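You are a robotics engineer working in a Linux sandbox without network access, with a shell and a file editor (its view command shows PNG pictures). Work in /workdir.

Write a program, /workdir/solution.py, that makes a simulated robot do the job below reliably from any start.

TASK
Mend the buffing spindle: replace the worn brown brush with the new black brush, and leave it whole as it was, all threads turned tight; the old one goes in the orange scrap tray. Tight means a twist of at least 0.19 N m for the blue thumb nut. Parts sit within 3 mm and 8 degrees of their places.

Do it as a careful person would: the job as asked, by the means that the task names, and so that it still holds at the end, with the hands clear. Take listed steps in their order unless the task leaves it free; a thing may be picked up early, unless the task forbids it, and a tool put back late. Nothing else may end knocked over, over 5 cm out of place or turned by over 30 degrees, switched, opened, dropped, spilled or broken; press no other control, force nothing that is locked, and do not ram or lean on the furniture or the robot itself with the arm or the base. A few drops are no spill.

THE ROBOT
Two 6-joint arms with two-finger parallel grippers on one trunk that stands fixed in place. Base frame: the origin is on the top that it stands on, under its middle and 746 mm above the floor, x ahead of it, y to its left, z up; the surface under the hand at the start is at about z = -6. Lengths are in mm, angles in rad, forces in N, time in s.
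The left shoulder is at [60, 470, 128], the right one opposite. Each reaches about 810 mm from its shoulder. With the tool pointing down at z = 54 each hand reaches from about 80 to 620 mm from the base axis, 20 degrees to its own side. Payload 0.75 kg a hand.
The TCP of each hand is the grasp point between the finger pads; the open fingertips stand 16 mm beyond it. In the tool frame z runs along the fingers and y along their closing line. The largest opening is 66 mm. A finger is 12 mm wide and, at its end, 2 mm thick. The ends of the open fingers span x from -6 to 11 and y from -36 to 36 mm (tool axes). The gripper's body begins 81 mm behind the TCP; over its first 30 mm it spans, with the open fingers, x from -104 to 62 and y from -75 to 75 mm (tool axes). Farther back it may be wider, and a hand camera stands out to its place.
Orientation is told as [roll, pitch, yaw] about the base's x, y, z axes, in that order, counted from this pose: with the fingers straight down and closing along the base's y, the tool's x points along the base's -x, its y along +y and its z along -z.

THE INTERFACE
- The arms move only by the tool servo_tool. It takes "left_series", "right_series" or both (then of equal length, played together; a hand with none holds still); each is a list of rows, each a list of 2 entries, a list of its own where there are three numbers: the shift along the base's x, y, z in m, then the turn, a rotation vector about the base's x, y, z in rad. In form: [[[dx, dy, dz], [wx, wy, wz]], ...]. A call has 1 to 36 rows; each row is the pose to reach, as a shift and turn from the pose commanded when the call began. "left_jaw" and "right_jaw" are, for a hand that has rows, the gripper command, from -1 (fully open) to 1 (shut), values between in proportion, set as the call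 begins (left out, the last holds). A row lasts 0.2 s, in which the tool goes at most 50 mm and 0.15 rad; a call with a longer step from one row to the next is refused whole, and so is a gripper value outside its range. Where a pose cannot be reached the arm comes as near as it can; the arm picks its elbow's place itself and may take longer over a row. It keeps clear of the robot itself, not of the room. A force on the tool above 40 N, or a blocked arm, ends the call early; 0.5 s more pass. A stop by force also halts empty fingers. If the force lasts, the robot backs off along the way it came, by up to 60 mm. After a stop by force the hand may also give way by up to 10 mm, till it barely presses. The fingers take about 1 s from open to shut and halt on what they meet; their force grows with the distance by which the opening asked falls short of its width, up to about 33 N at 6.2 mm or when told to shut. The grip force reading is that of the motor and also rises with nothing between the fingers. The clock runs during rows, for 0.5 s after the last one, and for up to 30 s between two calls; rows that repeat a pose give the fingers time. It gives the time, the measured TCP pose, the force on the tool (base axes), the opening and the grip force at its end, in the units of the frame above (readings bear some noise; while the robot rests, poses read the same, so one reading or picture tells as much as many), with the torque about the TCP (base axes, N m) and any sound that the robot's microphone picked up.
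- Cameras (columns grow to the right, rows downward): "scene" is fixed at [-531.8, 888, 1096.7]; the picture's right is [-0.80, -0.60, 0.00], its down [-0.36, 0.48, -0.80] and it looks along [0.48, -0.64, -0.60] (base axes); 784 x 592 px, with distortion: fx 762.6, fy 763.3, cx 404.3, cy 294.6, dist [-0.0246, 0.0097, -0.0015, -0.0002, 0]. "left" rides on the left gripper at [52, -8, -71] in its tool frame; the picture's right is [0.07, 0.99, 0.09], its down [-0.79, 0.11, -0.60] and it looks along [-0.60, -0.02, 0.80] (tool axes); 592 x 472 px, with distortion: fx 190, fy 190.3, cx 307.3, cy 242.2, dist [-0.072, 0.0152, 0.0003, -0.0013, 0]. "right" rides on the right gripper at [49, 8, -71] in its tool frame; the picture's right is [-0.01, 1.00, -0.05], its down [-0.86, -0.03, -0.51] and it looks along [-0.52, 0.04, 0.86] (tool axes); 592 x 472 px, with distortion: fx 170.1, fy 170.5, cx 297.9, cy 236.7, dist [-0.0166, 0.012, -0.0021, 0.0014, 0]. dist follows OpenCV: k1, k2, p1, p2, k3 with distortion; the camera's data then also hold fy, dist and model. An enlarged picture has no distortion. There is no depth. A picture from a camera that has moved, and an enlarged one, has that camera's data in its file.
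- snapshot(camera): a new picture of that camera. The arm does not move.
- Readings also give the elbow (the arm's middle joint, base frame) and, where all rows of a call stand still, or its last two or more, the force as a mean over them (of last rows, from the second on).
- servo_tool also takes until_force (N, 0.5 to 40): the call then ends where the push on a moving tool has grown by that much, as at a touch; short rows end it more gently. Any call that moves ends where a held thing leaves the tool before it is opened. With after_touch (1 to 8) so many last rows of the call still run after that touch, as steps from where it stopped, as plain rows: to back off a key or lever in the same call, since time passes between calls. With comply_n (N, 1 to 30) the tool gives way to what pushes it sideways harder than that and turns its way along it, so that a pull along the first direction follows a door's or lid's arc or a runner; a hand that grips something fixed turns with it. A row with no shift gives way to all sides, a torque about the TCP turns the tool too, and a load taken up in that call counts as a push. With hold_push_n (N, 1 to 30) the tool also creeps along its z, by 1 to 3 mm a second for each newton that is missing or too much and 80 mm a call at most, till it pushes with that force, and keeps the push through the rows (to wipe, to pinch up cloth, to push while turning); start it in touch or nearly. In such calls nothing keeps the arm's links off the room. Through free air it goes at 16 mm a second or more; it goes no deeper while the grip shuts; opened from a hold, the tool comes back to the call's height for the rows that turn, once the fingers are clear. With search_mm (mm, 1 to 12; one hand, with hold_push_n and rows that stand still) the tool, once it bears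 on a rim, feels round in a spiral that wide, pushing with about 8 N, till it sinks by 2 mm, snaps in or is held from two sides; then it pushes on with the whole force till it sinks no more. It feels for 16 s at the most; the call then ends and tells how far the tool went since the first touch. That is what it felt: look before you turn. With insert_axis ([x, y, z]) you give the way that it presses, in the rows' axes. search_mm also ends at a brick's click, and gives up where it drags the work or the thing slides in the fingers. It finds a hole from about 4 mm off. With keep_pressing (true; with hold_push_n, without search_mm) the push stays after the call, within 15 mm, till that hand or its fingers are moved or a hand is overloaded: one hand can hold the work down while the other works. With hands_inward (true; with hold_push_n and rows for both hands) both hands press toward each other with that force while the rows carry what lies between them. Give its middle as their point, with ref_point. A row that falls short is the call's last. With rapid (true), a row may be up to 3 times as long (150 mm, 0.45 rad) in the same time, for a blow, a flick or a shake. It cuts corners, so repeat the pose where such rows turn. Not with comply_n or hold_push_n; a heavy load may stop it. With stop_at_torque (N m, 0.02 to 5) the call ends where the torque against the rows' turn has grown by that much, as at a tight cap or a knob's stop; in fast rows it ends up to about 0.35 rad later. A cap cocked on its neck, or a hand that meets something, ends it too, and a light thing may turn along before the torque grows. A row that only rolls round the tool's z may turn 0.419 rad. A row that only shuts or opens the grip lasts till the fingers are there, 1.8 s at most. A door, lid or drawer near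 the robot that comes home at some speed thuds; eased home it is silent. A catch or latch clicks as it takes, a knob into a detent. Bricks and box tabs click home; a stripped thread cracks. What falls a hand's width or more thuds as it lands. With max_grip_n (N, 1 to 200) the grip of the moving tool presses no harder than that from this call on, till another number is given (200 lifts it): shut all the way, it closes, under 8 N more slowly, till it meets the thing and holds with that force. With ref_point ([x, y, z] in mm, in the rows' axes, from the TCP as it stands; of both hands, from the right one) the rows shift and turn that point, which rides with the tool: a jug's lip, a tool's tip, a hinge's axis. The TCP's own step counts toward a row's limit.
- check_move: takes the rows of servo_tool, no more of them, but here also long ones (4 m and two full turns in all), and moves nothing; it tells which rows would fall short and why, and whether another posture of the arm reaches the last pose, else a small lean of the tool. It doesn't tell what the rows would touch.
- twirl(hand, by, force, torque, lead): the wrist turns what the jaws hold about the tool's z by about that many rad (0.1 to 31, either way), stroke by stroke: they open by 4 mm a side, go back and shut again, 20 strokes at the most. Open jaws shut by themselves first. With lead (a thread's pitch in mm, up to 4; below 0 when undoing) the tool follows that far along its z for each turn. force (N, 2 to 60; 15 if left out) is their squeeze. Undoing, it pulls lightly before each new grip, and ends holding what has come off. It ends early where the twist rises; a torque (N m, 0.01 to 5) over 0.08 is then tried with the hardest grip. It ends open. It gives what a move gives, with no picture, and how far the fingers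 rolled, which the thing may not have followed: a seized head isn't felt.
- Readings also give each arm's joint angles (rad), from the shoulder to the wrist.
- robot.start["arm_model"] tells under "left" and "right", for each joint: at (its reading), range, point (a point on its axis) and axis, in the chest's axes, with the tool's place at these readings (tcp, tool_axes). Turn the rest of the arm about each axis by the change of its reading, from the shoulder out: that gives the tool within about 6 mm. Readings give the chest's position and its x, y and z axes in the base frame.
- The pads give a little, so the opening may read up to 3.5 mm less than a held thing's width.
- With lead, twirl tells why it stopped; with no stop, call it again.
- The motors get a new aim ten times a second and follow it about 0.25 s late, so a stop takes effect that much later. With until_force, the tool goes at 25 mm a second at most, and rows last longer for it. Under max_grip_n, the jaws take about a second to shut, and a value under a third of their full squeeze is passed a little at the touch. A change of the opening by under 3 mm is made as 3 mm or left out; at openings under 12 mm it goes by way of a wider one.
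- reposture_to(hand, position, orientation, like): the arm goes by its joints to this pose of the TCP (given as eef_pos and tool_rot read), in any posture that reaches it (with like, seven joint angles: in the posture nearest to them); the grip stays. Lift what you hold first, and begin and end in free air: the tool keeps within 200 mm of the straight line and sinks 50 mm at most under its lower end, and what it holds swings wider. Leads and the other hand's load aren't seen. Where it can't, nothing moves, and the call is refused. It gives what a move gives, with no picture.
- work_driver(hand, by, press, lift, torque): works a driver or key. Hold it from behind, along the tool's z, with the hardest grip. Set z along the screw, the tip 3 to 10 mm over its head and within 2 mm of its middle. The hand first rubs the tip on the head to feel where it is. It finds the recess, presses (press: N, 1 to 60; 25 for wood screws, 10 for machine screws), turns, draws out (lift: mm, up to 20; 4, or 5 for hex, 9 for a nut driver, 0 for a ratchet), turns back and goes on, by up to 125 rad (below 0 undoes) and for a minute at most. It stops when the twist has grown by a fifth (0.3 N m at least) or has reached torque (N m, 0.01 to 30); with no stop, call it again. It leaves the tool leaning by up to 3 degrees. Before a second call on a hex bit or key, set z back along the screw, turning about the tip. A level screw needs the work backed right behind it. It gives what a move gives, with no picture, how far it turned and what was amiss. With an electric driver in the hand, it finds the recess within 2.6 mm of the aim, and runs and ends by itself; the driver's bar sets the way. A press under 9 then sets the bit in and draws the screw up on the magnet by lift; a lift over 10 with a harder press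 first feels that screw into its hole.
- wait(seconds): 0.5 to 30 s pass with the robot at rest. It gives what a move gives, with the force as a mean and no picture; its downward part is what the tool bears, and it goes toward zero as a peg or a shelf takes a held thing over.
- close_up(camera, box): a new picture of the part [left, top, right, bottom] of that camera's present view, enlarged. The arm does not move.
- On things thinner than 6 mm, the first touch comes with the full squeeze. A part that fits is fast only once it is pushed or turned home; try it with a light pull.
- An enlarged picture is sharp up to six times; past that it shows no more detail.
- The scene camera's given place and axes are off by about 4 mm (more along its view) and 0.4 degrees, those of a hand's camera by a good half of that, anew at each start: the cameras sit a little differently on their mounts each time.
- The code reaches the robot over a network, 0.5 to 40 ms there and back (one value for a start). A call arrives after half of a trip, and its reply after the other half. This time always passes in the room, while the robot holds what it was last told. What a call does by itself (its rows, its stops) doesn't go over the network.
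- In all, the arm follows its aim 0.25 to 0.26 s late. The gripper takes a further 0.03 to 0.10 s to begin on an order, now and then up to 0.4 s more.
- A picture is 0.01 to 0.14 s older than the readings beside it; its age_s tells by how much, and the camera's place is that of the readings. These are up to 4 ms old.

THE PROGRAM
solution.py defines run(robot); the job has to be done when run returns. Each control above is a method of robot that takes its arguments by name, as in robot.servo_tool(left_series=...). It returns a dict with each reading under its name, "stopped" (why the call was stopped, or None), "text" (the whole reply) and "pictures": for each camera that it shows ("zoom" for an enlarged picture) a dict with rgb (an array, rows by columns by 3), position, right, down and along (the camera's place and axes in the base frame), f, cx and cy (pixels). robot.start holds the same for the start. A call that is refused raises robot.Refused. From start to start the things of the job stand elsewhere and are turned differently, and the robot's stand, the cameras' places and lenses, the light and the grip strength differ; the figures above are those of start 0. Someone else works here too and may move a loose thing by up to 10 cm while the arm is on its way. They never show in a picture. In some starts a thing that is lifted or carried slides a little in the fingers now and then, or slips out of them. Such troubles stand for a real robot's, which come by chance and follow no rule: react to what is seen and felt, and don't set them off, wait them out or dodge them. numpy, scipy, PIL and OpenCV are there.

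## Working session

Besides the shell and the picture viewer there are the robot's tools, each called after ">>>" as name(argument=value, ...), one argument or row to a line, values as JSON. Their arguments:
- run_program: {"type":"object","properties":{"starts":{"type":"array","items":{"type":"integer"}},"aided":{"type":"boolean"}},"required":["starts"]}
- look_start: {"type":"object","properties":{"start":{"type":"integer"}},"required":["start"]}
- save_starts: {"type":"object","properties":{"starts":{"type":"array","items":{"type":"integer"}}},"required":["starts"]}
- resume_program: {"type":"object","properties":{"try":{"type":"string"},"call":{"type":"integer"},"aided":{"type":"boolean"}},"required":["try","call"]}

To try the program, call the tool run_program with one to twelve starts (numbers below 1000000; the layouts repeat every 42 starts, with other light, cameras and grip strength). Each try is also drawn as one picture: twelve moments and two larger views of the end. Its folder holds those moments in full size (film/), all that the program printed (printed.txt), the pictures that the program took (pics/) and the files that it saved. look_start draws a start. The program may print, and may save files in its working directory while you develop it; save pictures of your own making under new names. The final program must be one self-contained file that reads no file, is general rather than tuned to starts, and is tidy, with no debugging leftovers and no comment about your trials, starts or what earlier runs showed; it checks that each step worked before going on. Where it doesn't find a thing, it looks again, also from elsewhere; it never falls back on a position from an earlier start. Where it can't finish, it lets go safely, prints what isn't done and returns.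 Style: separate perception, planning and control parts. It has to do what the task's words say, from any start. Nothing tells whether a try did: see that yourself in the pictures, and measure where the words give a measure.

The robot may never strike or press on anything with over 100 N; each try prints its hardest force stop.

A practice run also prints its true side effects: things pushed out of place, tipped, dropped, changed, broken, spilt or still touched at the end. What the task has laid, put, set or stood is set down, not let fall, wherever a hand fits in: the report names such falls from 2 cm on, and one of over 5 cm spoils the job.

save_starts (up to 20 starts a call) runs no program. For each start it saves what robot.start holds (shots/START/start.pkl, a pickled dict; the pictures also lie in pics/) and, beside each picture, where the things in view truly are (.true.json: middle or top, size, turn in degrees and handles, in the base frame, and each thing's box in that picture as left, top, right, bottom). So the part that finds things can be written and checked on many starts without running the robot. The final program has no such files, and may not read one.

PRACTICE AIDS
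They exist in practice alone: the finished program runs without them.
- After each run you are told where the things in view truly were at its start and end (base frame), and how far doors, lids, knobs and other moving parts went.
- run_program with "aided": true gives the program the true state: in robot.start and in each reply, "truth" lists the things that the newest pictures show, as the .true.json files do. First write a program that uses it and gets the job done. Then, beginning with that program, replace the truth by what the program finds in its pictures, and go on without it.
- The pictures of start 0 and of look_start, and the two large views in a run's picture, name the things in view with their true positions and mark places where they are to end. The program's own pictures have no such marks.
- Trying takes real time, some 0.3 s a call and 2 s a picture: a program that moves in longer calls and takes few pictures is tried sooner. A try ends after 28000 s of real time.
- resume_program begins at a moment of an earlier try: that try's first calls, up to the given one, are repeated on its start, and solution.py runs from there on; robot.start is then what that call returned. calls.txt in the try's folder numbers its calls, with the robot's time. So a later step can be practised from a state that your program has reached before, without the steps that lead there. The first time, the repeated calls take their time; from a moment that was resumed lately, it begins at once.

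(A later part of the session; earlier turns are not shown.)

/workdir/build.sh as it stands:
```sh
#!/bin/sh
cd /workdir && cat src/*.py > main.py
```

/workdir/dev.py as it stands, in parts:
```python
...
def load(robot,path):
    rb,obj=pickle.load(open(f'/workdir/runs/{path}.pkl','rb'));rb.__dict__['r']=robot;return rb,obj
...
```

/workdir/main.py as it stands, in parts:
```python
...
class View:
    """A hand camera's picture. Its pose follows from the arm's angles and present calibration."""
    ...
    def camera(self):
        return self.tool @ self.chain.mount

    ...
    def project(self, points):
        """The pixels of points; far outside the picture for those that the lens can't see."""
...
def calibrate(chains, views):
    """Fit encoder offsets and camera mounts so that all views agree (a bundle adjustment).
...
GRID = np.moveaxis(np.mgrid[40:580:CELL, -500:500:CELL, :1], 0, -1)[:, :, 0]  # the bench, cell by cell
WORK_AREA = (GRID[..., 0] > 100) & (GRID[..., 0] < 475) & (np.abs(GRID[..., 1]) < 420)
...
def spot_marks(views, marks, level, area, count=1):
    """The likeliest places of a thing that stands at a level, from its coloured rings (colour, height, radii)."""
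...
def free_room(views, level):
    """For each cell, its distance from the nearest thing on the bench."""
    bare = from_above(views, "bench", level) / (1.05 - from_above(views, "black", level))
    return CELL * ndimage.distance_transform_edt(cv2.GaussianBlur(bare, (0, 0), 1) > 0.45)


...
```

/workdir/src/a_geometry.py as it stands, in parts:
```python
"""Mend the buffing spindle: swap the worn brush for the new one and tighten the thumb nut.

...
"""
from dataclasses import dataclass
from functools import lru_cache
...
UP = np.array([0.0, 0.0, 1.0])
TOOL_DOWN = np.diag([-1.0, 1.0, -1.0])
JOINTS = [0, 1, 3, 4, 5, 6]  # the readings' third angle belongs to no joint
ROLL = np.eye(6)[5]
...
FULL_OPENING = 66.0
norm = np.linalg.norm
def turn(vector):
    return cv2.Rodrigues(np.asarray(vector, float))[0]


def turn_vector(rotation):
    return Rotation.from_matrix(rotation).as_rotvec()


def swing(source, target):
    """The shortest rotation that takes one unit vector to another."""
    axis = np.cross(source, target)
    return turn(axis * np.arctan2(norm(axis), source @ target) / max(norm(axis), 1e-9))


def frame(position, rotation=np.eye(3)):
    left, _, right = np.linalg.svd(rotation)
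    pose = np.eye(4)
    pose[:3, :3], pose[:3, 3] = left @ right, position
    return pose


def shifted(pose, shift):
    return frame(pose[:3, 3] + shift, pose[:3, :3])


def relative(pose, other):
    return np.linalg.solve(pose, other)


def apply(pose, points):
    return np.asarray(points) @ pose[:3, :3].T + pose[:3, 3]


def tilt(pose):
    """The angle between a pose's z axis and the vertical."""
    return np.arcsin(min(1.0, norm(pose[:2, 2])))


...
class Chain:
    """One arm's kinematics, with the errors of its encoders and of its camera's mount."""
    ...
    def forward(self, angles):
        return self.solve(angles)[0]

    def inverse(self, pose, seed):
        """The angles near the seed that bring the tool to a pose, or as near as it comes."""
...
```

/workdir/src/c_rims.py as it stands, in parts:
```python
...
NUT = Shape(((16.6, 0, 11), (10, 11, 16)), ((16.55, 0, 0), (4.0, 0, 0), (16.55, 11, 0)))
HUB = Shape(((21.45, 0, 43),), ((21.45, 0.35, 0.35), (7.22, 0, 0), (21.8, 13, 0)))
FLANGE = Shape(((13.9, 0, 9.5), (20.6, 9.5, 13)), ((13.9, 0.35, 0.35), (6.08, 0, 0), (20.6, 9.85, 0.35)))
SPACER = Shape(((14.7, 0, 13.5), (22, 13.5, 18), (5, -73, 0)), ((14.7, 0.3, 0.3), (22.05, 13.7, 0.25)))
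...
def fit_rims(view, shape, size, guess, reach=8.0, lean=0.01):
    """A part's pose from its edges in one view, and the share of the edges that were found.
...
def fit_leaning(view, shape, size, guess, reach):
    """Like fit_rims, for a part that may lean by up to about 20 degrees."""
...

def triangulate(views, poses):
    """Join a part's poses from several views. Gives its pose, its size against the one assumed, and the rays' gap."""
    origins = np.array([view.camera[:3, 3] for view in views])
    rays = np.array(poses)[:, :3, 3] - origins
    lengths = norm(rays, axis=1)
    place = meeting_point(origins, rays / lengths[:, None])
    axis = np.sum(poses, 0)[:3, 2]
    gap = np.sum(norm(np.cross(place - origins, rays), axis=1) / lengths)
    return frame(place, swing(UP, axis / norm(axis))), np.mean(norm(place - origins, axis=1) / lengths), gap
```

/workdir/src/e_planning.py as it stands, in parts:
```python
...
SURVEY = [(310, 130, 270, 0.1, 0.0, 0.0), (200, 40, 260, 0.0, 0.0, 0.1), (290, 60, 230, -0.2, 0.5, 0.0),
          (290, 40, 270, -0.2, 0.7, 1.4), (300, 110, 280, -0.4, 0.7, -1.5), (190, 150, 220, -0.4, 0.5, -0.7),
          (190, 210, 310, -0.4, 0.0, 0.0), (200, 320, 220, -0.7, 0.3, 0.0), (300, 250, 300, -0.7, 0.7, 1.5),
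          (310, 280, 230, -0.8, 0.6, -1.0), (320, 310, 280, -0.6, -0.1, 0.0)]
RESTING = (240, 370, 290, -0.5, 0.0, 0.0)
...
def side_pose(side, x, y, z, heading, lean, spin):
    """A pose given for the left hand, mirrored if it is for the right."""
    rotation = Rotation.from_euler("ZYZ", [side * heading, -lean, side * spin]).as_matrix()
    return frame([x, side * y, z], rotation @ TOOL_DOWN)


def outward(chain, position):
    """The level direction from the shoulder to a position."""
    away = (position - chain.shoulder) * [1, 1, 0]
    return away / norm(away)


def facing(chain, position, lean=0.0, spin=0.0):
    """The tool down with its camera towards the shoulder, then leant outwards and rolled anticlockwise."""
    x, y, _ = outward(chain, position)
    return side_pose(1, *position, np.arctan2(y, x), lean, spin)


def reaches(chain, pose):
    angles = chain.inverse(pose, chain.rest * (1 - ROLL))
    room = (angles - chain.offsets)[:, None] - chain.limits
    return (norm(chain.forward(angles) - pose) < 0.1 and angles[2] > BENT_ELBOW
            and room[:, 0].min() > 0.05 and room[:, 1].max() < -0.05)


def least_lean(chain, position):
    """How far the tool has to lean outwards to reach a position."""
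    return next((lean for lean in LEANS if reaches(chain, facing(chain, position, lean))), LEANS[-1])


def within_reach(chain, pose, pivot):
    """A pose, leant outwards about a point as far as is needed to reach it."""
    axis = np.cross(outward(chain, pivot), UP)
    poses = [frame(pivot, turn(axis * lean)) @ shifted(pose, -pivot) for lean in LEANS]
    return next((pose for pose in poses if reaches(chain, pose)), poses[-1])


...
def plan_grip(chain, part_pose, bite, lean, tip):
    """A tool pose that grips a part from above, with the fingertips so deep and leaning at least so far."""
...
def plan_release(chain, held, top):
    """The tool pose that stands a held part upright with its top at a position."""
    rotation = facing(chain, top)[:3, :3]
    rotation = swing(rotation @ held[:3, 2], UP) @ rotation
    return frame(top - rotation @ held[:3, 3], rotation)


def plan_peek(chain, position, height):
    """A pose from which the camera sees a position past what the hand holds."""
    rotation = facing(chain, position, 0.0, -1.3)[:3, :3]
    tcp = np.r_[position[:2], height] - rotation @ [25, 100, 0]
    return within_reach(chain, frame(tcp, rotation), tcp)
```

View /workdir/v/m.jpg

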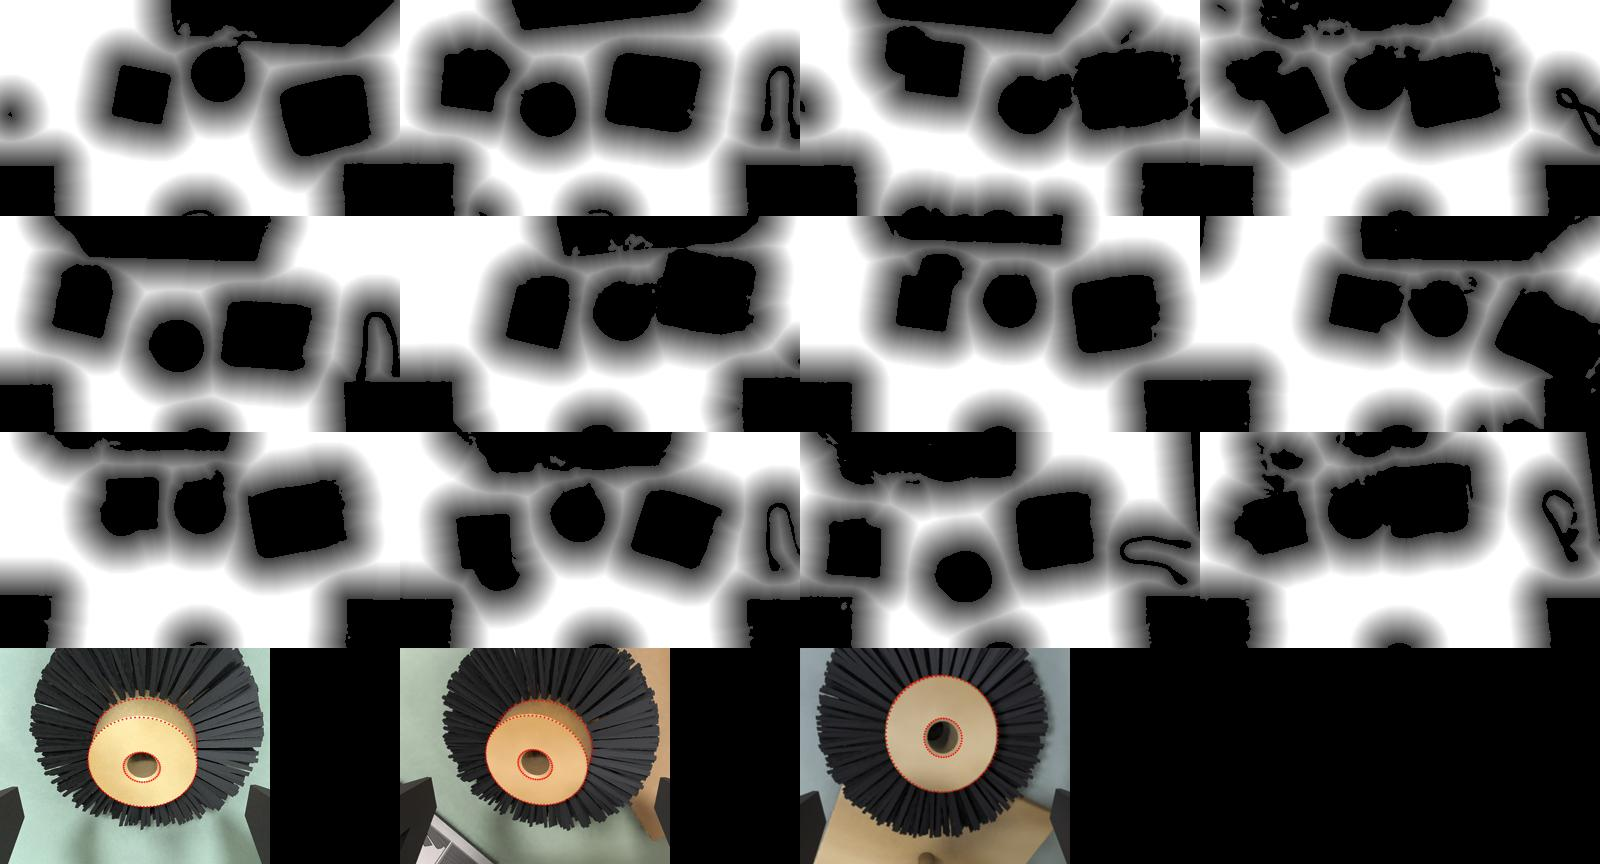

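```bash
cd /workdir && cat >> src/e_planning.py <<'E'


def plan_overlook(chain, position, bearing=0.0):
    """A high pose from which the camera sees a place on the bench between the open fingers."""
    rotation = facing(chain, position, 0.0, bearing)[:3, :3]
    tcp = np.r_[position[:2], 260] + 85 * rotation[:, 0]
    tcp[0] = np.clip(tcp[0], 170, 380)
    return within_reach(chain, frame(tcp, rotation), tcp)


def plan_hover(chain, top, tip):
    """A pose over a part from which the hand can roll freely and see it closely."""
    gap = level_distance(top, tip)
    height = max(top[2] + 48, tip[2] + 30 if gap < 115 else tip[2] - 55 if gap < 160 else -np.inf)
    return within_reach(chain, facing(chain, np.r_[top[:2], height]), top)


def plan_spot(room, chains, radius, tip, things):
    """A free place on the bench that the arms reach, clear of the spindle and of things (position, radius)."""
    clearance = np.min([room] + [level_distance(GRID, place) - extent for place, extent in things], 0) - radius
    from_spindle = level_distance(GRID, tip)
    score = np.minimum(clearance, 45) + 3 * np.minimum(clearance - 12, 0) - 0.02 * from_spindle
    score += 0.7 * np.minimum(from_spindle - 165, 0) + 0.7 * np.minimum(norm(GRID, axis=2) - 185, 0)
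    for chain in chains:
        reach = level_distance(GRID, chain.shoulder)
        score += 0.5 * np.minimum(560 - reach, 0) + 3 * np.minimum(610 - reach, 0) + np.minimum(reach - 270, 0)
    score[~WORK_AREA | (GRID[..., 0] > 390)] = -np.inf
    return GRID[np.unravel_index(score.argmax(), score.shape)]
E
python - <<'E'
s=open('/workdir/src/a_geometry.py').read()
s=s.replace('''def tilt(pose):''','''def level_distance(points, other):
    return norm((points - other)[..., :2], axis=-1)


def tilt(pose):''')
s=s.replace("from dataclasses import","from contextlib import suppress\nfrom dataclasses import")
open('/workdir/src/a_geometry.py','w').write(s)
E
cat > src/f_control.py <<'E'


# ======================================================================================
# Control
# ======================================================================================


class Trouble(Exception):
    """A step didn't work."""


class Arm:
    """Moves one arm in calibrated coordinates and keeps track of what it has been told."""

    FRICTION = np.array([0.0, 0.010, 0.0, 0.0, 0.0, 0.0])  # the shoulder trails its aim by this much
    SHIVER = 0.06 * np.array([1, 0, -1, 0])  # small rolls of the wrist free the other joints

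    def __init__(self, robot, hand):
        self.robot, self.hand, self.chain = robot, hand, Chain(robot.start, hand)
        self.side = np.sign(self.chain.shoulder[1])
        self.lens = View(robot.start["pictures"][hand], self.chain, self.chain.rest)
        self.read(robot.start)
        self.forget_aim()

    def call(self, name, **arguments):
        try:
            return getattr(self.robot, name)(**arguments)
        except self.robot.Refused as refusal:
            raise Trouble(f"{name} was refused: {refusal}") from None

    def read(self, reply):
        get = lambda name: np.array(reply[f"{self.hand}_{name}"])
        pose = frame(get("eef_pos"), Rotation.from_euler("xyz", get("tool_rot")).as_matrix() @ TOOL_DOWN)
        self.reading = self.chain.inverse(pose, get("joint angles")[JOINTS])
        self.width, self.lift_force, self.twist = float(get("width")), get("wrist_force")[2], get("moment")[2]

    @property
    def angles(self):
        return self.reading + self.chain.offsets

    @property
    def tool(self):
        return self.chain.forward(self.angles)

    @property
    def tcp(self):
        return self.tool[:3, 3]

    def forget_aim(self):
        self.aim, self.trail, self.aim_known = self.reading.copy(), np.zeros(6), False

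    def regain_aim(self):
        """At first and after a stop, the robot's aim is known only roughly. This sets it anew, in free air."""
        if not self.aim_known:
            pose = self.chain.forward(self.aim)
            orientation = Rotation.from_matrix(pose[:3, :3] @ TOOL_DOWN).as_euler("xyz")
            with suppress(Trouble):
                self.read(self.call("reposture_to", hand=self.hand, position=pose[:3, 3].tolist(),
                                    orientation=orientation.tolist(), like=np.insert(self.aim, 2, 0).tolist()))
                self.aim_known = True

    def play(self, aims, **options):
        """Send joint aims as rows. Gives False if they ended at the torque that was asked for."""
        for first in range(0, len(aims), 36):
            batch, origin = aims[first:first + 36], self.chain.forward(self.aim)
            rows = [[((pose - origin)[:3, 3] / 1000).tolist(), turn_vector(pose[:3, :3] @ origin[:3, :3].T).tolist()]
                    for pose in map(self.chain.forward, batch)]
            reply = self.call("servo_tool", **{f"{self.hand}_series": rows}, **options)
            self.read(reply)
            self.aim = np.array(batch[-1])
            if reply["stopped"] or "commanded pose" in reply["text"] or "out of reach" in reply["text"]:
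                self.forget_aim()
            if reply["stopped"] and "stop_at_torque" in options and "torque" in reply["stopped"]:
                return False
            if reply["stopped"]:
                raise Trouble(reply["stopped"])
        return True

    def line(self, goal, step):
        """Joint angles along the straight way to a pose."""
        start = self.tool
        shift, rotation = (goal - start)[:3, 3], turn_vector(goal[:3, :3] @ start[:3, :3].T)
        path, count = [self.angles], int(max(norm(shift) / step, norm(rotation) / 0.08)) + 1
        for share in np.arange(1, count + 1) / count:
            pose = frame(start[:3, 3] + share * shift, turn(share * rotation) @ start[:3, :3])
            path.append(self.chain.inverse(pose, path[-1]))
        return path[1:]

    def move(self, goal, step=25.0, linger=2, shiver=False):
        """Go straight to a pose, with the aims leading by what the joints now trail."""
        path = self.line(goal, step)
        offset, last, aims = self.aim - self.trail - self.angles, self.angles, []
        for row, angles in enumerate(path + path[-1:] * linger, -len(path) - linger):
            self.trail = np.clip(self.trail + (angles - last) * self.FRICTION / 0.003, -self.FRICTION, self.FRICTION)
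            aims.append(angles + self.trail + offset + shiver * ROLL * self.SHIVER[row % 4])
            last = angles
        self.play(aims)
        self.trail = np.clip(self.aim - offset - self.angles, -self.FRICTION, self.FRICTION)

    def travel(self, goal, height):
        """Go to a pose, by way of a safe height if it is far."""
        if level_distance(goal[:3, 3], self.tcp) > 25:
            for pose in (self.tool, goal):
                if pose[2, 3] < height - 4:
                    high = shifted(pose, UP * (height - pose[2, 3]))
                    self.move(within_reach(self.chain, high, high[:3, 3]), linger=0)
        self.move(goal)

    def settle(self, goal, tolerance=0.7):
        """Go to a pose in free air and correct until the readings agree with it."""
        for _ in range(6):
            self.move(goal, 12, linger=7, shiver=True)
            miss = self.tool - goal
            if norm(miss[:3, 3] * [1, 1, 0.35]) < tolerance and norm(miss[:3, 2]) < 0.012 * tolerance:
                return

    def slide(self, shift, step=2.5, spin=0.0):
        """Move slowly from where the tool is. Gives the way that it made."""
        start = self.tool
        self.move(frame(start[:3, 3] + shift, turn(UP * spin) @ start[:3, :3]), step, linger=4, shiver=True)
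        return (self.tool - start)[:3, 3]

    def lift(self, goal):
        """Rise slowly to a position straight above."""
        for _ in range(8):
            way = goal - self.tcp
            if way[2] > 4:
                self.slide(np.minimum(way, 30), step=4)

    def lower(self, goal, free_way=(0, 0)):
        """Sink to a position straight below, faster between two heights, or until something bears the tool."""
        behind, free_force = 0.0, np.inf
        while self.tcp[2] > goal[2] + 0.5:
            way, height = goal - self.tcp, self.tcp[2]
            asked = np.clip(height - free_way[0], 2.5, 7) if height < free_way[1] else 2.5
            made = -self.slide(np.r_[np.clip(0.6 * way[:2], -1, 1) * (behind < 2), -asked])[2]
            if made > 0.45 * asked:
                behind, free_force = 0.0, np.clip(self.lift_force, 1, 6)
            behind += asked - made
            if behind > 11 or (behind > 3.5 and made < 0.45 * asked and self.lift_force > free_force + 4):
                eased = self.line(shifted(self.tool, UP * behind), np.inf)[-1] - self.angles
                self.play([self.aim + eased - self.trail])
                self.trail = np.zeros(6)
                return

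    def roll(self, spin, **options):
        """Turn the last joint alone, to so far anticlockwise from its middle."""
        change = self.side * spin - self.aim[5]
        count = int(abs(change) / 0.4) + 1
        return self.play([self.aim + ROLL * change * (row + 1) / count for row in range(count)], **options)

    def set_jaws(self, width):
        self.play([self.aim] * 2, **{f"{self.hand}_jaw": float(np.clip(1 - 2 * width / FULL_OPENING, -1, 1))})

    def look(self):
        return View(self.call("snapshot", camera=self.hand)["pictures"][self.hand], self.chain, self.reading)

    def look_at(self, point, radius):
        """An enlarged picture of what lies within a radius of a point."""
        self.lens.angles = self.reading
        size = np.array(self.lens.rgb.shape[1::-1])
        pixels = self.lens.project(point + radius * np.vstack([np.eye(3), -np.eye(3)]) @ self.lens.camera[:3, :3].T)
        extent = size * np.clip(np.max(np.ptp(pixels, axis=0) / size), 1 / 6, 0.99)
        corner = np.clip((pixels.min(0) + pixels.max(0) - extent) / 2, 0, size - 1 - extent)
        reply = self.call("close_up", camera=self.hand, box=np.r_[corner, corner + extent].astype(int).tolist())
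        return View(reply["pictures"]["zoom"], self.chain, self.reading)
E
cat > src/g_job.py <<'E'


# ======================================================================================
# The job
# ======================================================================================

SPINDLE_HEIGHT = 142.0
BASE_MARKS = (("red", 10, 46, 60),)
TRAY_MARKS = (("orange", 22, 0, 88),)
TRAY_FLOOR = 4.0
GOOD_FIT = 0.7  # the share of a part's edges that must be found
STROKE = 2.8  # the wrist's roll to either side
TIGHT = 0.33  # N m, with a margin over the 0.19 that is asked for
ATTEMPTS = 5


@dataclass(eq=False)
class Part:
    """A part of the spindle, with its nominal sizes and what is known of its place."""

    name: str
    shape: Shape
    depth: float  # of its top under the shaft's tip, when it is mounted
    height: float = 0.0
    radius: float = 0.0
    width: float = 0.0  # where it is gripped
    bite: float = 0.0  # how far the fingertips go under its top
    marks: tuple = ()
    pose: np.ndarray = None
    seen_by: Arm = None

    @property
    def top(self):
        return self.pose[:3, 3]


class Job:
    """The repair, step by step. Each step looks before it acts, checks what it did and can be tried again."""

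    def __init__(self, robot):
        self.arms = [Arm(robot, "left"), Arm(robot, "right")]
        self.arm = self.arms[1]  # the one at work; the other rests
        self.nut = Part("thumb nut", NUT, 0, 16, 17, 33, 11.5, (("blue", 13, 0, 17),))
        self.flange = Part("flange", FLANGE, 17, 13, 21, 28, 8, (("busy", 8, 0, 21), ("bench", 0, 32, 42)))
        self.worn = Part("worn brush", HUB, 30, 43, 48, 43, 11, (("brown", 33, 8, 46),))
        self.new = Part("new brush", HUB, 30, 43, 48, 43, 11, (("tan", 46, 8, 20), ("black", 34, 26, 44)))
        self.spacer = Part("spacer", SPACER, 73)
        self.size, self.tip, self.tray, self.room = 1.0, None, None, None
        self.thread = 0.0  # how far the nut rises before it comes free
        self.load, self.held = None, None  # the part in the hand, and its pose in the tool's frame

    def run(self):
        steps = [("finding the things", self.survey),
                 ("taking off the nut", self.remove_nut),
                 ("taking off the flange", lambda: self.put_aside(self.flange)),
                 ("putting the worn brush in the tray", self.scrap),
                 ("mounting the new brush", lambda: self.mount(self.new, self.spacer)),
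                 ("mounting the flange", lambda: self.mount(self.flange, self.new)),
                 ("mounting the nut", lambda: self.mount(self.nut, self.flange)),
                 ("tightening the nut", self.tighten)]
        while steps and self.persist(*steps[0]):
            steps.pop(0)
        self.persist("clearing the hand", self.withdraw)
        print("Not done: " + "; ".join(name for name, _ in steps) if steps else "The spindle is mended.")

    def persist(self, name, step):
        for _ in range(ATTEMPTS):
            try:
                step()
                return True
            except Trouble as trouble:
                print(f"Trouble in {name}: {trouble}")
                for _ in range(3):
                    with suppress(Trouble):
                        self.recover()
                        break
        return False

    # ---- What is known ----

    @property
    def level(self):
        """The height of the bench."""
        return self.tip[2] - SPINDLE_HEIGHT * self.size

    @property
    def safe_height(self):
        """The height at which the hand and its load pass over the spindle."""
        return self.tip[2] + max(45, self.held[2, 3] + self.load.height + 20 if self.load else 0)

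    def on_spindle(self, part):
        return level_distance(part.top, self.tip) < 15

    def seated(self, part, raised=0.0):
        return (self.on_spindle(part) and tilt(part.pose) < 0.12
                and part.top[2] - (self.tip[2] - part.depth * self.size) < raised + 2.8)

    def nearest_arm(self, position):
        return min(self.arms, key=lambda arm: level_distance(position, arm.chain.shoulder))

    def lean_over_spindle(self, arm, part):
        return least_lean(arm.chain, self.tip + UP * (part.height + 32))

    def shift_spindle(self, place):
        shift = (place - self.tip) * [1, 1, 0]
        for part in (self.nut, self.flange, self.worn, self.new, self.spacer):
            if self.on_spindle(part):
                part.pose, part.seen_by = shifted(part.pose, shift), None
        self.tip = self.tip + shift

    # ---- Moving the arms ----

    def use(self, arm):
        if arm is not self.arm:
            self.rest()
            self.arm = arm

    def go(self, pose):
        self.arm.regain_aim()
        self.arm.travel(pose, self.safe_height)

    def rest(self):
        self.go(side_pose(self.arm.side, *RESTING))

    def recover(self):
        """After trouble, get the hand into free air and set down what it holds."""
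        arm = self.arm
        if self.load and arm.width < 0.6 * self.load.width:
            self.let_go_of(frame(np.r_[arm.tcp[:2], self.level + self.load.height]))
        if not self.load:
            arm.set_jaws(FULL_OPENING)
        if self.load and level_distance(arm.tcp, self.tip) < 15:
            arm.lift(np.r_[arm.tcp[:2], self.safe_height - 8])
        elif arm.tcp[2] < self.safe_height:
            high = shifted(arm.tool, UP * (self.safe_height + 8 - arm.tcp[2]))
            arm.move(within_reach(arm.chain, high, high[:3, 3]), 10)
        arm.regain_aim()
        arm.roll(0)
        if self.load:
            self.park([arm])

    def withdraw(self):
        if self.load:
            self.park([self.arm])
        self.rest()

    # ---- Looking ----

    def survey(self):
        """Calibrate the arms on pictures of the bench, and find the things in them."""
        self.tip, views = SPINDLE_HEIGHT * UP, []
        for arm in self.arms:
            self.use(arm)
            arm.regain_aim()
            for station in SURVEY:
                arm.move(side_pose(arm.side, *station), 35, linger=3)
                views.append(arm.look())
        if calibrate([arm.chain for arm in self.arms], views).max() > 0.01:
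            raise Trouble("the pictures don't show enough to calibrate the arms")
        places = [spot_marks(views, marks, self.level, WORK_AREA) for marks in
                  (BASE_MARKS + (("blue", SPINDLE_HEIGHT - 4, 0, 16),), self.new.marks, TRAY_MARKS)]
        if not all(places):
            raise Trouble("the spindle, the new brush or the tray isn't to be seen")
        (base,), (brush,), (self.tray,) = places
        self.tip, self.new.pose = base + SPINDLE_HEIGHT * UP, frame(brush + self.new.height * UP)
        for part in (self.nut, self.flange, self.worn, self.spacer):
            part.pose = frame(self.tip - part.depth * UP)
        self.room = free_room(views, self.level)

    def sight(self, part, guess, reach):
        """Look closely for a part near a guess. Gives the view, and the part's pose if it is there."""
        view = self.arm.look_at(guess[:3, 3], 26 + reach)
        if part is not self.load and level_distance(guess[:3, 3], self.tip) < 15:
            pose, share = fit_rims(view, part.shape, self.size, frame(guess[:3, 3]), reach, 0.05)
        else:
            pose, share = fit_leaning(view, part.shape, self.size, guess, reach)
        return view, pose if share >= GOOD_FIT else None

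    def confirm(self, part, tolerance):
        """Check that a part is still where it was seen."""
        view, pose = self.sight(part, part.pose, 7)
        if pose is None or ray_gap(view.camera[:3, 3], pose[:3, 3], part.top) > tolerance:
            part.seen_by = None
            raise Trouble(f"the {part.name} isn't where it was")

    def measure(self, part, guess):
        """Hover over a guess and, if the part is there, fix its pose from two sides."""
        arm, sightings = self.arm, []
        self.go(plan_hover(arm.chain, guess[:3, 3], self.tip))
        for spin in (1.5, -1.5):
            if guess is not None:
                arm.roll(spin)
                sightings.append(self.sight(part, guess, 6 if sightings else 16))
                guess = sightings[-1][1]
        arm.roll(0)
        if guess is None:
            return False
        pose, scale, gap = triangulate(*zip(*sightings))
        if gap > 4 or abs(scale - 1) > 0.09:
            return False
        if level_distance(pose[:3, 3], self.tip) < 25:
            self.shift_spindle(pose[:3, 3])
        if part is self.nut and not self.thread:
            self.size *= scale
        part.pose, part.seen_by = pose, arm
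        return True

    def overlook(self, position, bearing=0.0):
        self.go(plan_overlook(self.arm.chain, position, bearing))
        if self.arm.width < FULL_OPENING - 3:
            self.arm.set_jaws(FULL_OPENING)

    def guesses(self, part):
        """Poses at which a part may be, the likeliest first. Later ones come from looking around."""
        mounted = lambda: frame(self.tip + UP * (self.thread * (part is self.nut) - part.depth * self.size))
        was_mounted, last, views = self.on_spindle(part), part.top.copy(), []
        yield part.pose if part.seen_by or not was_mounted else mounted()
        for bearing, reach in ((0.0, 130), (1.1, 200), (-1.1, 400)):
            self.overlook(last, bearing)
            views.append(self.arm.look())
            area = (level_distance(GRID, last) < reach) & (GRID[..., 0] > 60) & (GRID[..., 0] < 530)
            if was_mounted:
                for base in spot_marks(views, BASE_MARKS, self.level, area & (level_distance(GRID, last) < 130)):
                    self.shift_spindle(base)
                    yield mounted()
            for place in spot_marks(views, part.marks, self.level, area, 3) if part.marks else ():
                self.overlook(place)
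                _, pose = self.sight(part, frame(place + part.height * UP), 14)
                if pose is not None:
                    yield pose

    def locate(self, part):
        if not any(self.measure(part, guess) for guess in self.guesses(part)):
            raise Trouble(f"the {part.name} isn't to be seen")

    def locate_tray(self):
        for bearing in (0.0, 0.0, 0.9, -0.9):
            self.overlook(self.tray, bearing)
            for place in spot_marks([self.arm.look()], TRAY_MARKS, self.level, level_distance(GRID, self.tray) < 150):
                moved, self.tray = level_distance(place, self.tray), place
                if moved < 20:
                    return
        raise Trouble("the tray isn't to be seen")

    # ---- Handling parts ----

    def grasp(self, part, lean):
        """Shut the fingers on a part that has just been located."""
        arm = self.arm
        grip = plan_grip(arm.chain, part.pose if tilt(part.pose) > 0.07 else frame(part.top),
                         part.bite * self.size, lean, self.tip)
        if grip is None:
            raise Trouble(f"the {part.name} lies where it can't be gripped")
        arm.set_jaws(part.width * self.size + 14)
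        arm.settle(shifted(grip, part.pose[:3, 2] * (part.bite + 7)), 1.0)
        self.confirm(part, 2.5)
        arm.move(grip, 2.5, linger=4, shiver=True)
        if norm(arm.tcp - grip[:3, 3]) > 1.5:
            arm.move(grip, 2.5, linger=7, shiver=True)
        if norm(arm.tcp - grip[:3, 3]) > 3.5:
            raise Trouble(f"the fingers didn't get round the {part.name}")
        self.squeeze(part)
        self.load, self.held = part, relative(arm.tool, part.pose)

    def squeeze(self, part):
        self.arm.set_jaws(0)
        if not -7 < self.arm.width - part.width * self.size < 3:
            raise Trouble(f"the fingers missed the {part.name}")

    def take(self, part, lean=0.0):
        """Pick a part up and lift it clear. The other arm first brings it near if it is out of reach."""
        arm = self.arm
        needed = self.lean_over_spindle(arm, part) if self.on_spindle(part) else least_lean(arm.chain, part.top)
        if needed > 0.31 and self.nearest_arm(part.top) is not arm:
            self.use(self.nearest_arm(part.top))
            self.take(part)
            self.park(self.arms)
            self.use(arm)
        self.locate(part)
        if not self.on_spindle(part):
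            self.grasp(part, lean)
            arm.slide(25 * part.pose[:3, 2])
            return
        if part is self.flange and not self.on_spindle(self.new):
            self.tip = part.top + UP * part.depth * self.size
        self.grasp(part, max(lean, self.lean_over_spindle(arm, part)))
        clear = arm.tcp + UP * (self.tip[2] + 14 + part.height * self.size - part.top[2])
        if arm.slide(14 * UP, 1.5, spin=0.5 * (part is self.nut))[2] < 7 and arm.lift_force < -13:
            arm.slide(-14 * UP)
            self.release()
            raise Trouble(f"the {part.name} doesn't come off")
        arm.lift(clear)

    def check_load(self):
        """See how the part now sits in the fingers."""
        arm, part = self.arm, self.load
        if arm.width < 0.6 * part.width:
            raise Trouble(f"the {part.name} slipped out")
        view, pose = self.sight(part, arm.tool @ self.held, 7)
        if pose is not None:
            self.held = relative(view.tool, pose)
        return pose is not None

    def holding_at(self, top):
        return plan_release(self.arm.chain, self.held, top)

    def lower_load(self, top, free_way=(0, 0)):
        """Lower the part until it is borne. Gives how far above the expected height it then is."""
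        goal = self.holding_at(top)[:3, 3]
        self.arm.lower(goal - 9 * UP, goal[2] + np.array(free_way))
        return self.arm.tcp[2] - goal[2]

    def let_go_of(self, pose):
        self.load.pose, self.load.seen_by, self.load = pose, None, None

    def release(self):
        self.let_go_of(self.arm.tool @ self.held)
        self.back_off()

    def back_off(self):
        self.arm.set_jaws(self.arm.width + 15)
        self.arm.move(shifted(self.arm.tool, 30 * UP), 8, linger=0)

    def set_down(self, place):
        """Stand the held part on a level place. Gives False, still holding it, if something is in the way."""
        top = place + UP * self.load.height * self.size
        self.go(self.holding_at(top + 42 * UP))
        self.check_load()
        if self.lower_load(top, (7, 60)) > 10:
            self.arm.slide(25 * UP)
            return False
        self.release()
        return True

    def park(self, arms):
        """Set the held part down on the bench where these arms reach it."""
        things = [(self.tip, 65), (self.tray, 95)] + [(part.top, part.radius) for part in
                                                      (self.nut, self.flange, self.worn, self.new) if part is not self.load]
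        if len(arms) == 1 and self.load.shape is not HUB:  # keep a place free for passing a brush across
            things.append((plan_spot(self.room, [arm.chain for arm in self.arms], 48, self.tip, things), 48))
        for _ in range(3):
            spot = plan_spot(self.room, [arm.chain for arm in arms], self.load.radius, self.tip, things)
            if self.set_down(spot + self.level * UP):
                return
            things.append((spot, 50))
        raise Trouble(f"there is no free place for the {self.load.name}")

    def slip_on(self, seat, raised):
        """Lower the held part over the shaft onto its seat, trying a little to the side if it meets the tip."""
        arm, part = self.arm, self.load
        self.go(plan_peek(arm.chain, seat.top, self.safe_height))
        self.confirm(seat, 5)
        over, home = self.tip + UP * (part.height * self.size + 8), self.tip + UP * (raised - part.depth * self.size)
        self.go(self.holding_at(over + 10 * UP))
        for offset in [np.zeros(3)] * 2 + [turn(UP * 2.5 * step) @ [1.4, 0, 0] for step in range(5)]:
            if not self.check_load():
                raise Trouble(f"the {part.name} sits badly in the fingers")
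            arm.settle(self.holding_at(over + offset), 0.7 if part is self.nut else 1.0)
            if self.lower_load(home + offset, (4, over[2] - home[2] - 11)) < 3:
                return self.release()
            arm.lift(self.holding_at(over + offset)[:3, 3])
        seat.seen_by = None
        raise Trouble(f"the {part.name} doesn't go on the shaft")

    # ---- Turning the nut ----

    def straddle_nut(self, spin):
        """Put the open fingers round the nut, with the wrist's axis on the nut's."""
        arm, goal = self.arm, facing(self.arm.chain, self.nut.top + 2 * UP)
        arm.set_jaws(self.nut.width * self.size + 16)
        arm.settle(shifted(goal, 20 * UP), 1.5)
        self.confirm(self.nut, 2.5)
        arm.settle(goal)
        arm.roll(spin)

    def turn_nut(self, way, **options):
        """Turn the nut in pairs of strokes until it stops moving along the shaft. Gives False if the twist rose."""
        arm, nut, last = self.arm, self.nut, None
        self.straddle_nut(-way * STROKE)
        for _ in range(10):
            _, pose = self.sight(nut, nut.pose, 6)
            if pose is None:
                raise Trouble("the nut isn't between the fingers")
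            if last is not None:
                moved = (pose - last)[:3, 3]
                nut.pose, self.tip = shifted(nut.pose, moved), self.tip + moved * [1, 1, 0]
                if way * moved[2] < 1.0:
                    return True
                arm.settle(frame(nut.top + 2 * UP, swing(arm.tool[:3, 2], -UP) @ arm.tool[:3, :3]), 1.0)
            last = pose
            for _ in range(2):
                self.squeeze(nut)
                if not arm.roll(way * STROKE, **options):
                    return False
                arm.set_jaws(nut.width * self.size + 16)
                arm.roll(-way * STROKE)
        raise Trouble("the nut's thread doesn't end")

    def leave_nut(self):
        self.back_off()
        self.arm.roll(0)
        self.arm.regain_aim()

    def reach_nut(self):
        """Locate the nut with the nearer arm, and bring the spindle closer if the tool can't stand upright on it."""
        self.use(self.nearest_arm(self.tip))
        self.locate(self.nut)
        arm, nut = self.arm, self.nut
        inward = -outward(arm.chain, nut.top)
        short = next(way for way in range(0, 400, 4) if reaches(arm.chain, facing(arm.chain, nut.top + 42 * UP + way * inward)))
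        if short:
            self.grasp(nut, least_lean(arm.chain, nut.top + 50 * UP) + 0.1)
            goal = arm.tcp + (short + 6) * inward
            arm.lift(arm.tcp + 12 * UP)
            arm.slide((goal - arm.tcp) * [1, 1, 0])
            arm.settle(frame(goal, arm.tool[:3, :3]), 2.0)
            self.shift_spindle(apply(arm.tool, self.held[:3, 3]))
            self.release()
            self.locate(nut)

    # ---- The steps ----

    def remove_nut(self):
        nut = self.nut
        if self.on_spindle(nut):
            self.reach_nut()
            if not self.thread:
                self.tip = nut.top.copy()
            self.turn_nut(1)
            self.thread, self.free_top = nut.top[2] - self.tip[2], nut.top[2]
            self.leave_nut()
        self.put_aside(nut)

    def put_aside(self, part):
        self.use(self.nearest_arm(self.tip))
        self.take(part)
        self.park([self.arm])
        self.thread = self.free_top - self.tip[2]

    def scrap(self):
        self.use(self.nearest_arm(self.tray))
        self.locate_tray()
        self.take(self.worn)
        if not self.set_down(self.tray + TRAY_FLOOR * UP):
            raise Trouble("the worn brush doesn't reach the tray's floor")
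        self.locate(self.worn)

    def mount(self, part, seat):
        raised = self.thread * (part is self.nut)
        arm = self.nearest_arm(part.top)
        self.use(arm if part is self.new and self.lean_over_spindle(arm, part) < 0.31 else self.nearest_arm(self.tip))
        if self.on_spindle(part):
            self.locate(part)
        if self.seated(part, raised):
            return
        if not self.on_spindle(part):
            if seat.seen_by is not self.arm:
                self.locate(seat)
            self.tip = seat.top + UP * seat.depth * self.size
        self.take(part, self.lean_over_spindle(self.arm, part))
        self.slip_on(seat, raised)
        self.locate(part)
        if not self.seated(part, raised):
            raise Trouble(f"the {part.name} isn't down on its seat")

    def tighten(self):
        nut = self.nut
        if nut.seen_by is not self.arm:
            self.reach_nut()
        arm, nut.seen_by = self.arm, None
        self.turn_nut(-1, stop_at_torque=0.2)
        self.leave_nut()
        self.locate(nut)
        nut.seen_by = None
        if not self.seated(nut):
            raise Trouble("the nut doesn't run down its thread")
        self.straddle_nut(1.0)
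        idle = []
        for spin in (0.9, 0.8, 0.7):
            arm.roll(spin)
            idle.append(arm.twist)
        self.squeeze(nut)
        twists, place = [0.0], arm.tcp
        for spin in np.arange(0.66, -1.2, -0.04):
            arm.roll(spin)
            twists.append(arm.twist - np.mean(idle))
            if np.mean(twists[-2:]) > TIGHT or level_distance(arm.tcp, place) > 2.5:
                break
        self.leave_nut()
        if np.mean(np.sort(twists)[-2:]) < TIGHT - 0.06:
            raise Trouble("the nut isn't tight yet")


def run(robot):
    Job(robot).run()
E
python - <<'E'
s=open('/workdir/src/c_rims.py').read()
s=s.replace('''def triangulate(''','''def ray_gap(origin, through, point):
    """How far a point lies off a line of sight."""
    return norm(np.cross(point - origin, through - origin), axis=-1) / norm(through - origin, axis=-1)


def triangulate(''')
s=s.replace("    gap = np.sum(norm(np.cross(place - origins, rays), axis=1) / lengths)\n","    gap = ray_gap(origins, origins + rays, place).sum()\n")
open('/workdir/src/c_rims.py','w').write(s)
E
./build.sh; python -c "import main"; grep -h "out of reach\|short" runs/*/printed.txt runs/*/out.txt | cut -c1-600 | tail -2
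```

```text
s 4.3 [327.4 133.7 279.5] tilt [-15.6   4.9] q6 1.07 lag [  11 -120  230  -64 -133  -73] F [-8.3  8.7 -7. ] Mz 0.04 w 65.9 0.1  left hand out of reach, approached as far as the arm can: row 5 (row 5: joint 5 at its end (1 is at the shoulder); short by 11.0 mm and 0.052 rad)
s 38.1 [ 319.9 -151.4  286.1] tilt [-16.5  -5.6] q6 1.01 lag [  -4 -191  321  -68 -140 -132] F [-8.  -8.1 -6.8] Mz -0.05 w 65.9 0.0  right hand out of reach, approached as far as the arm can: row 10 (row 10: joint 5 at its end (1 is at the shoulder); short by 25.0 mm and 0.07 rad)
```

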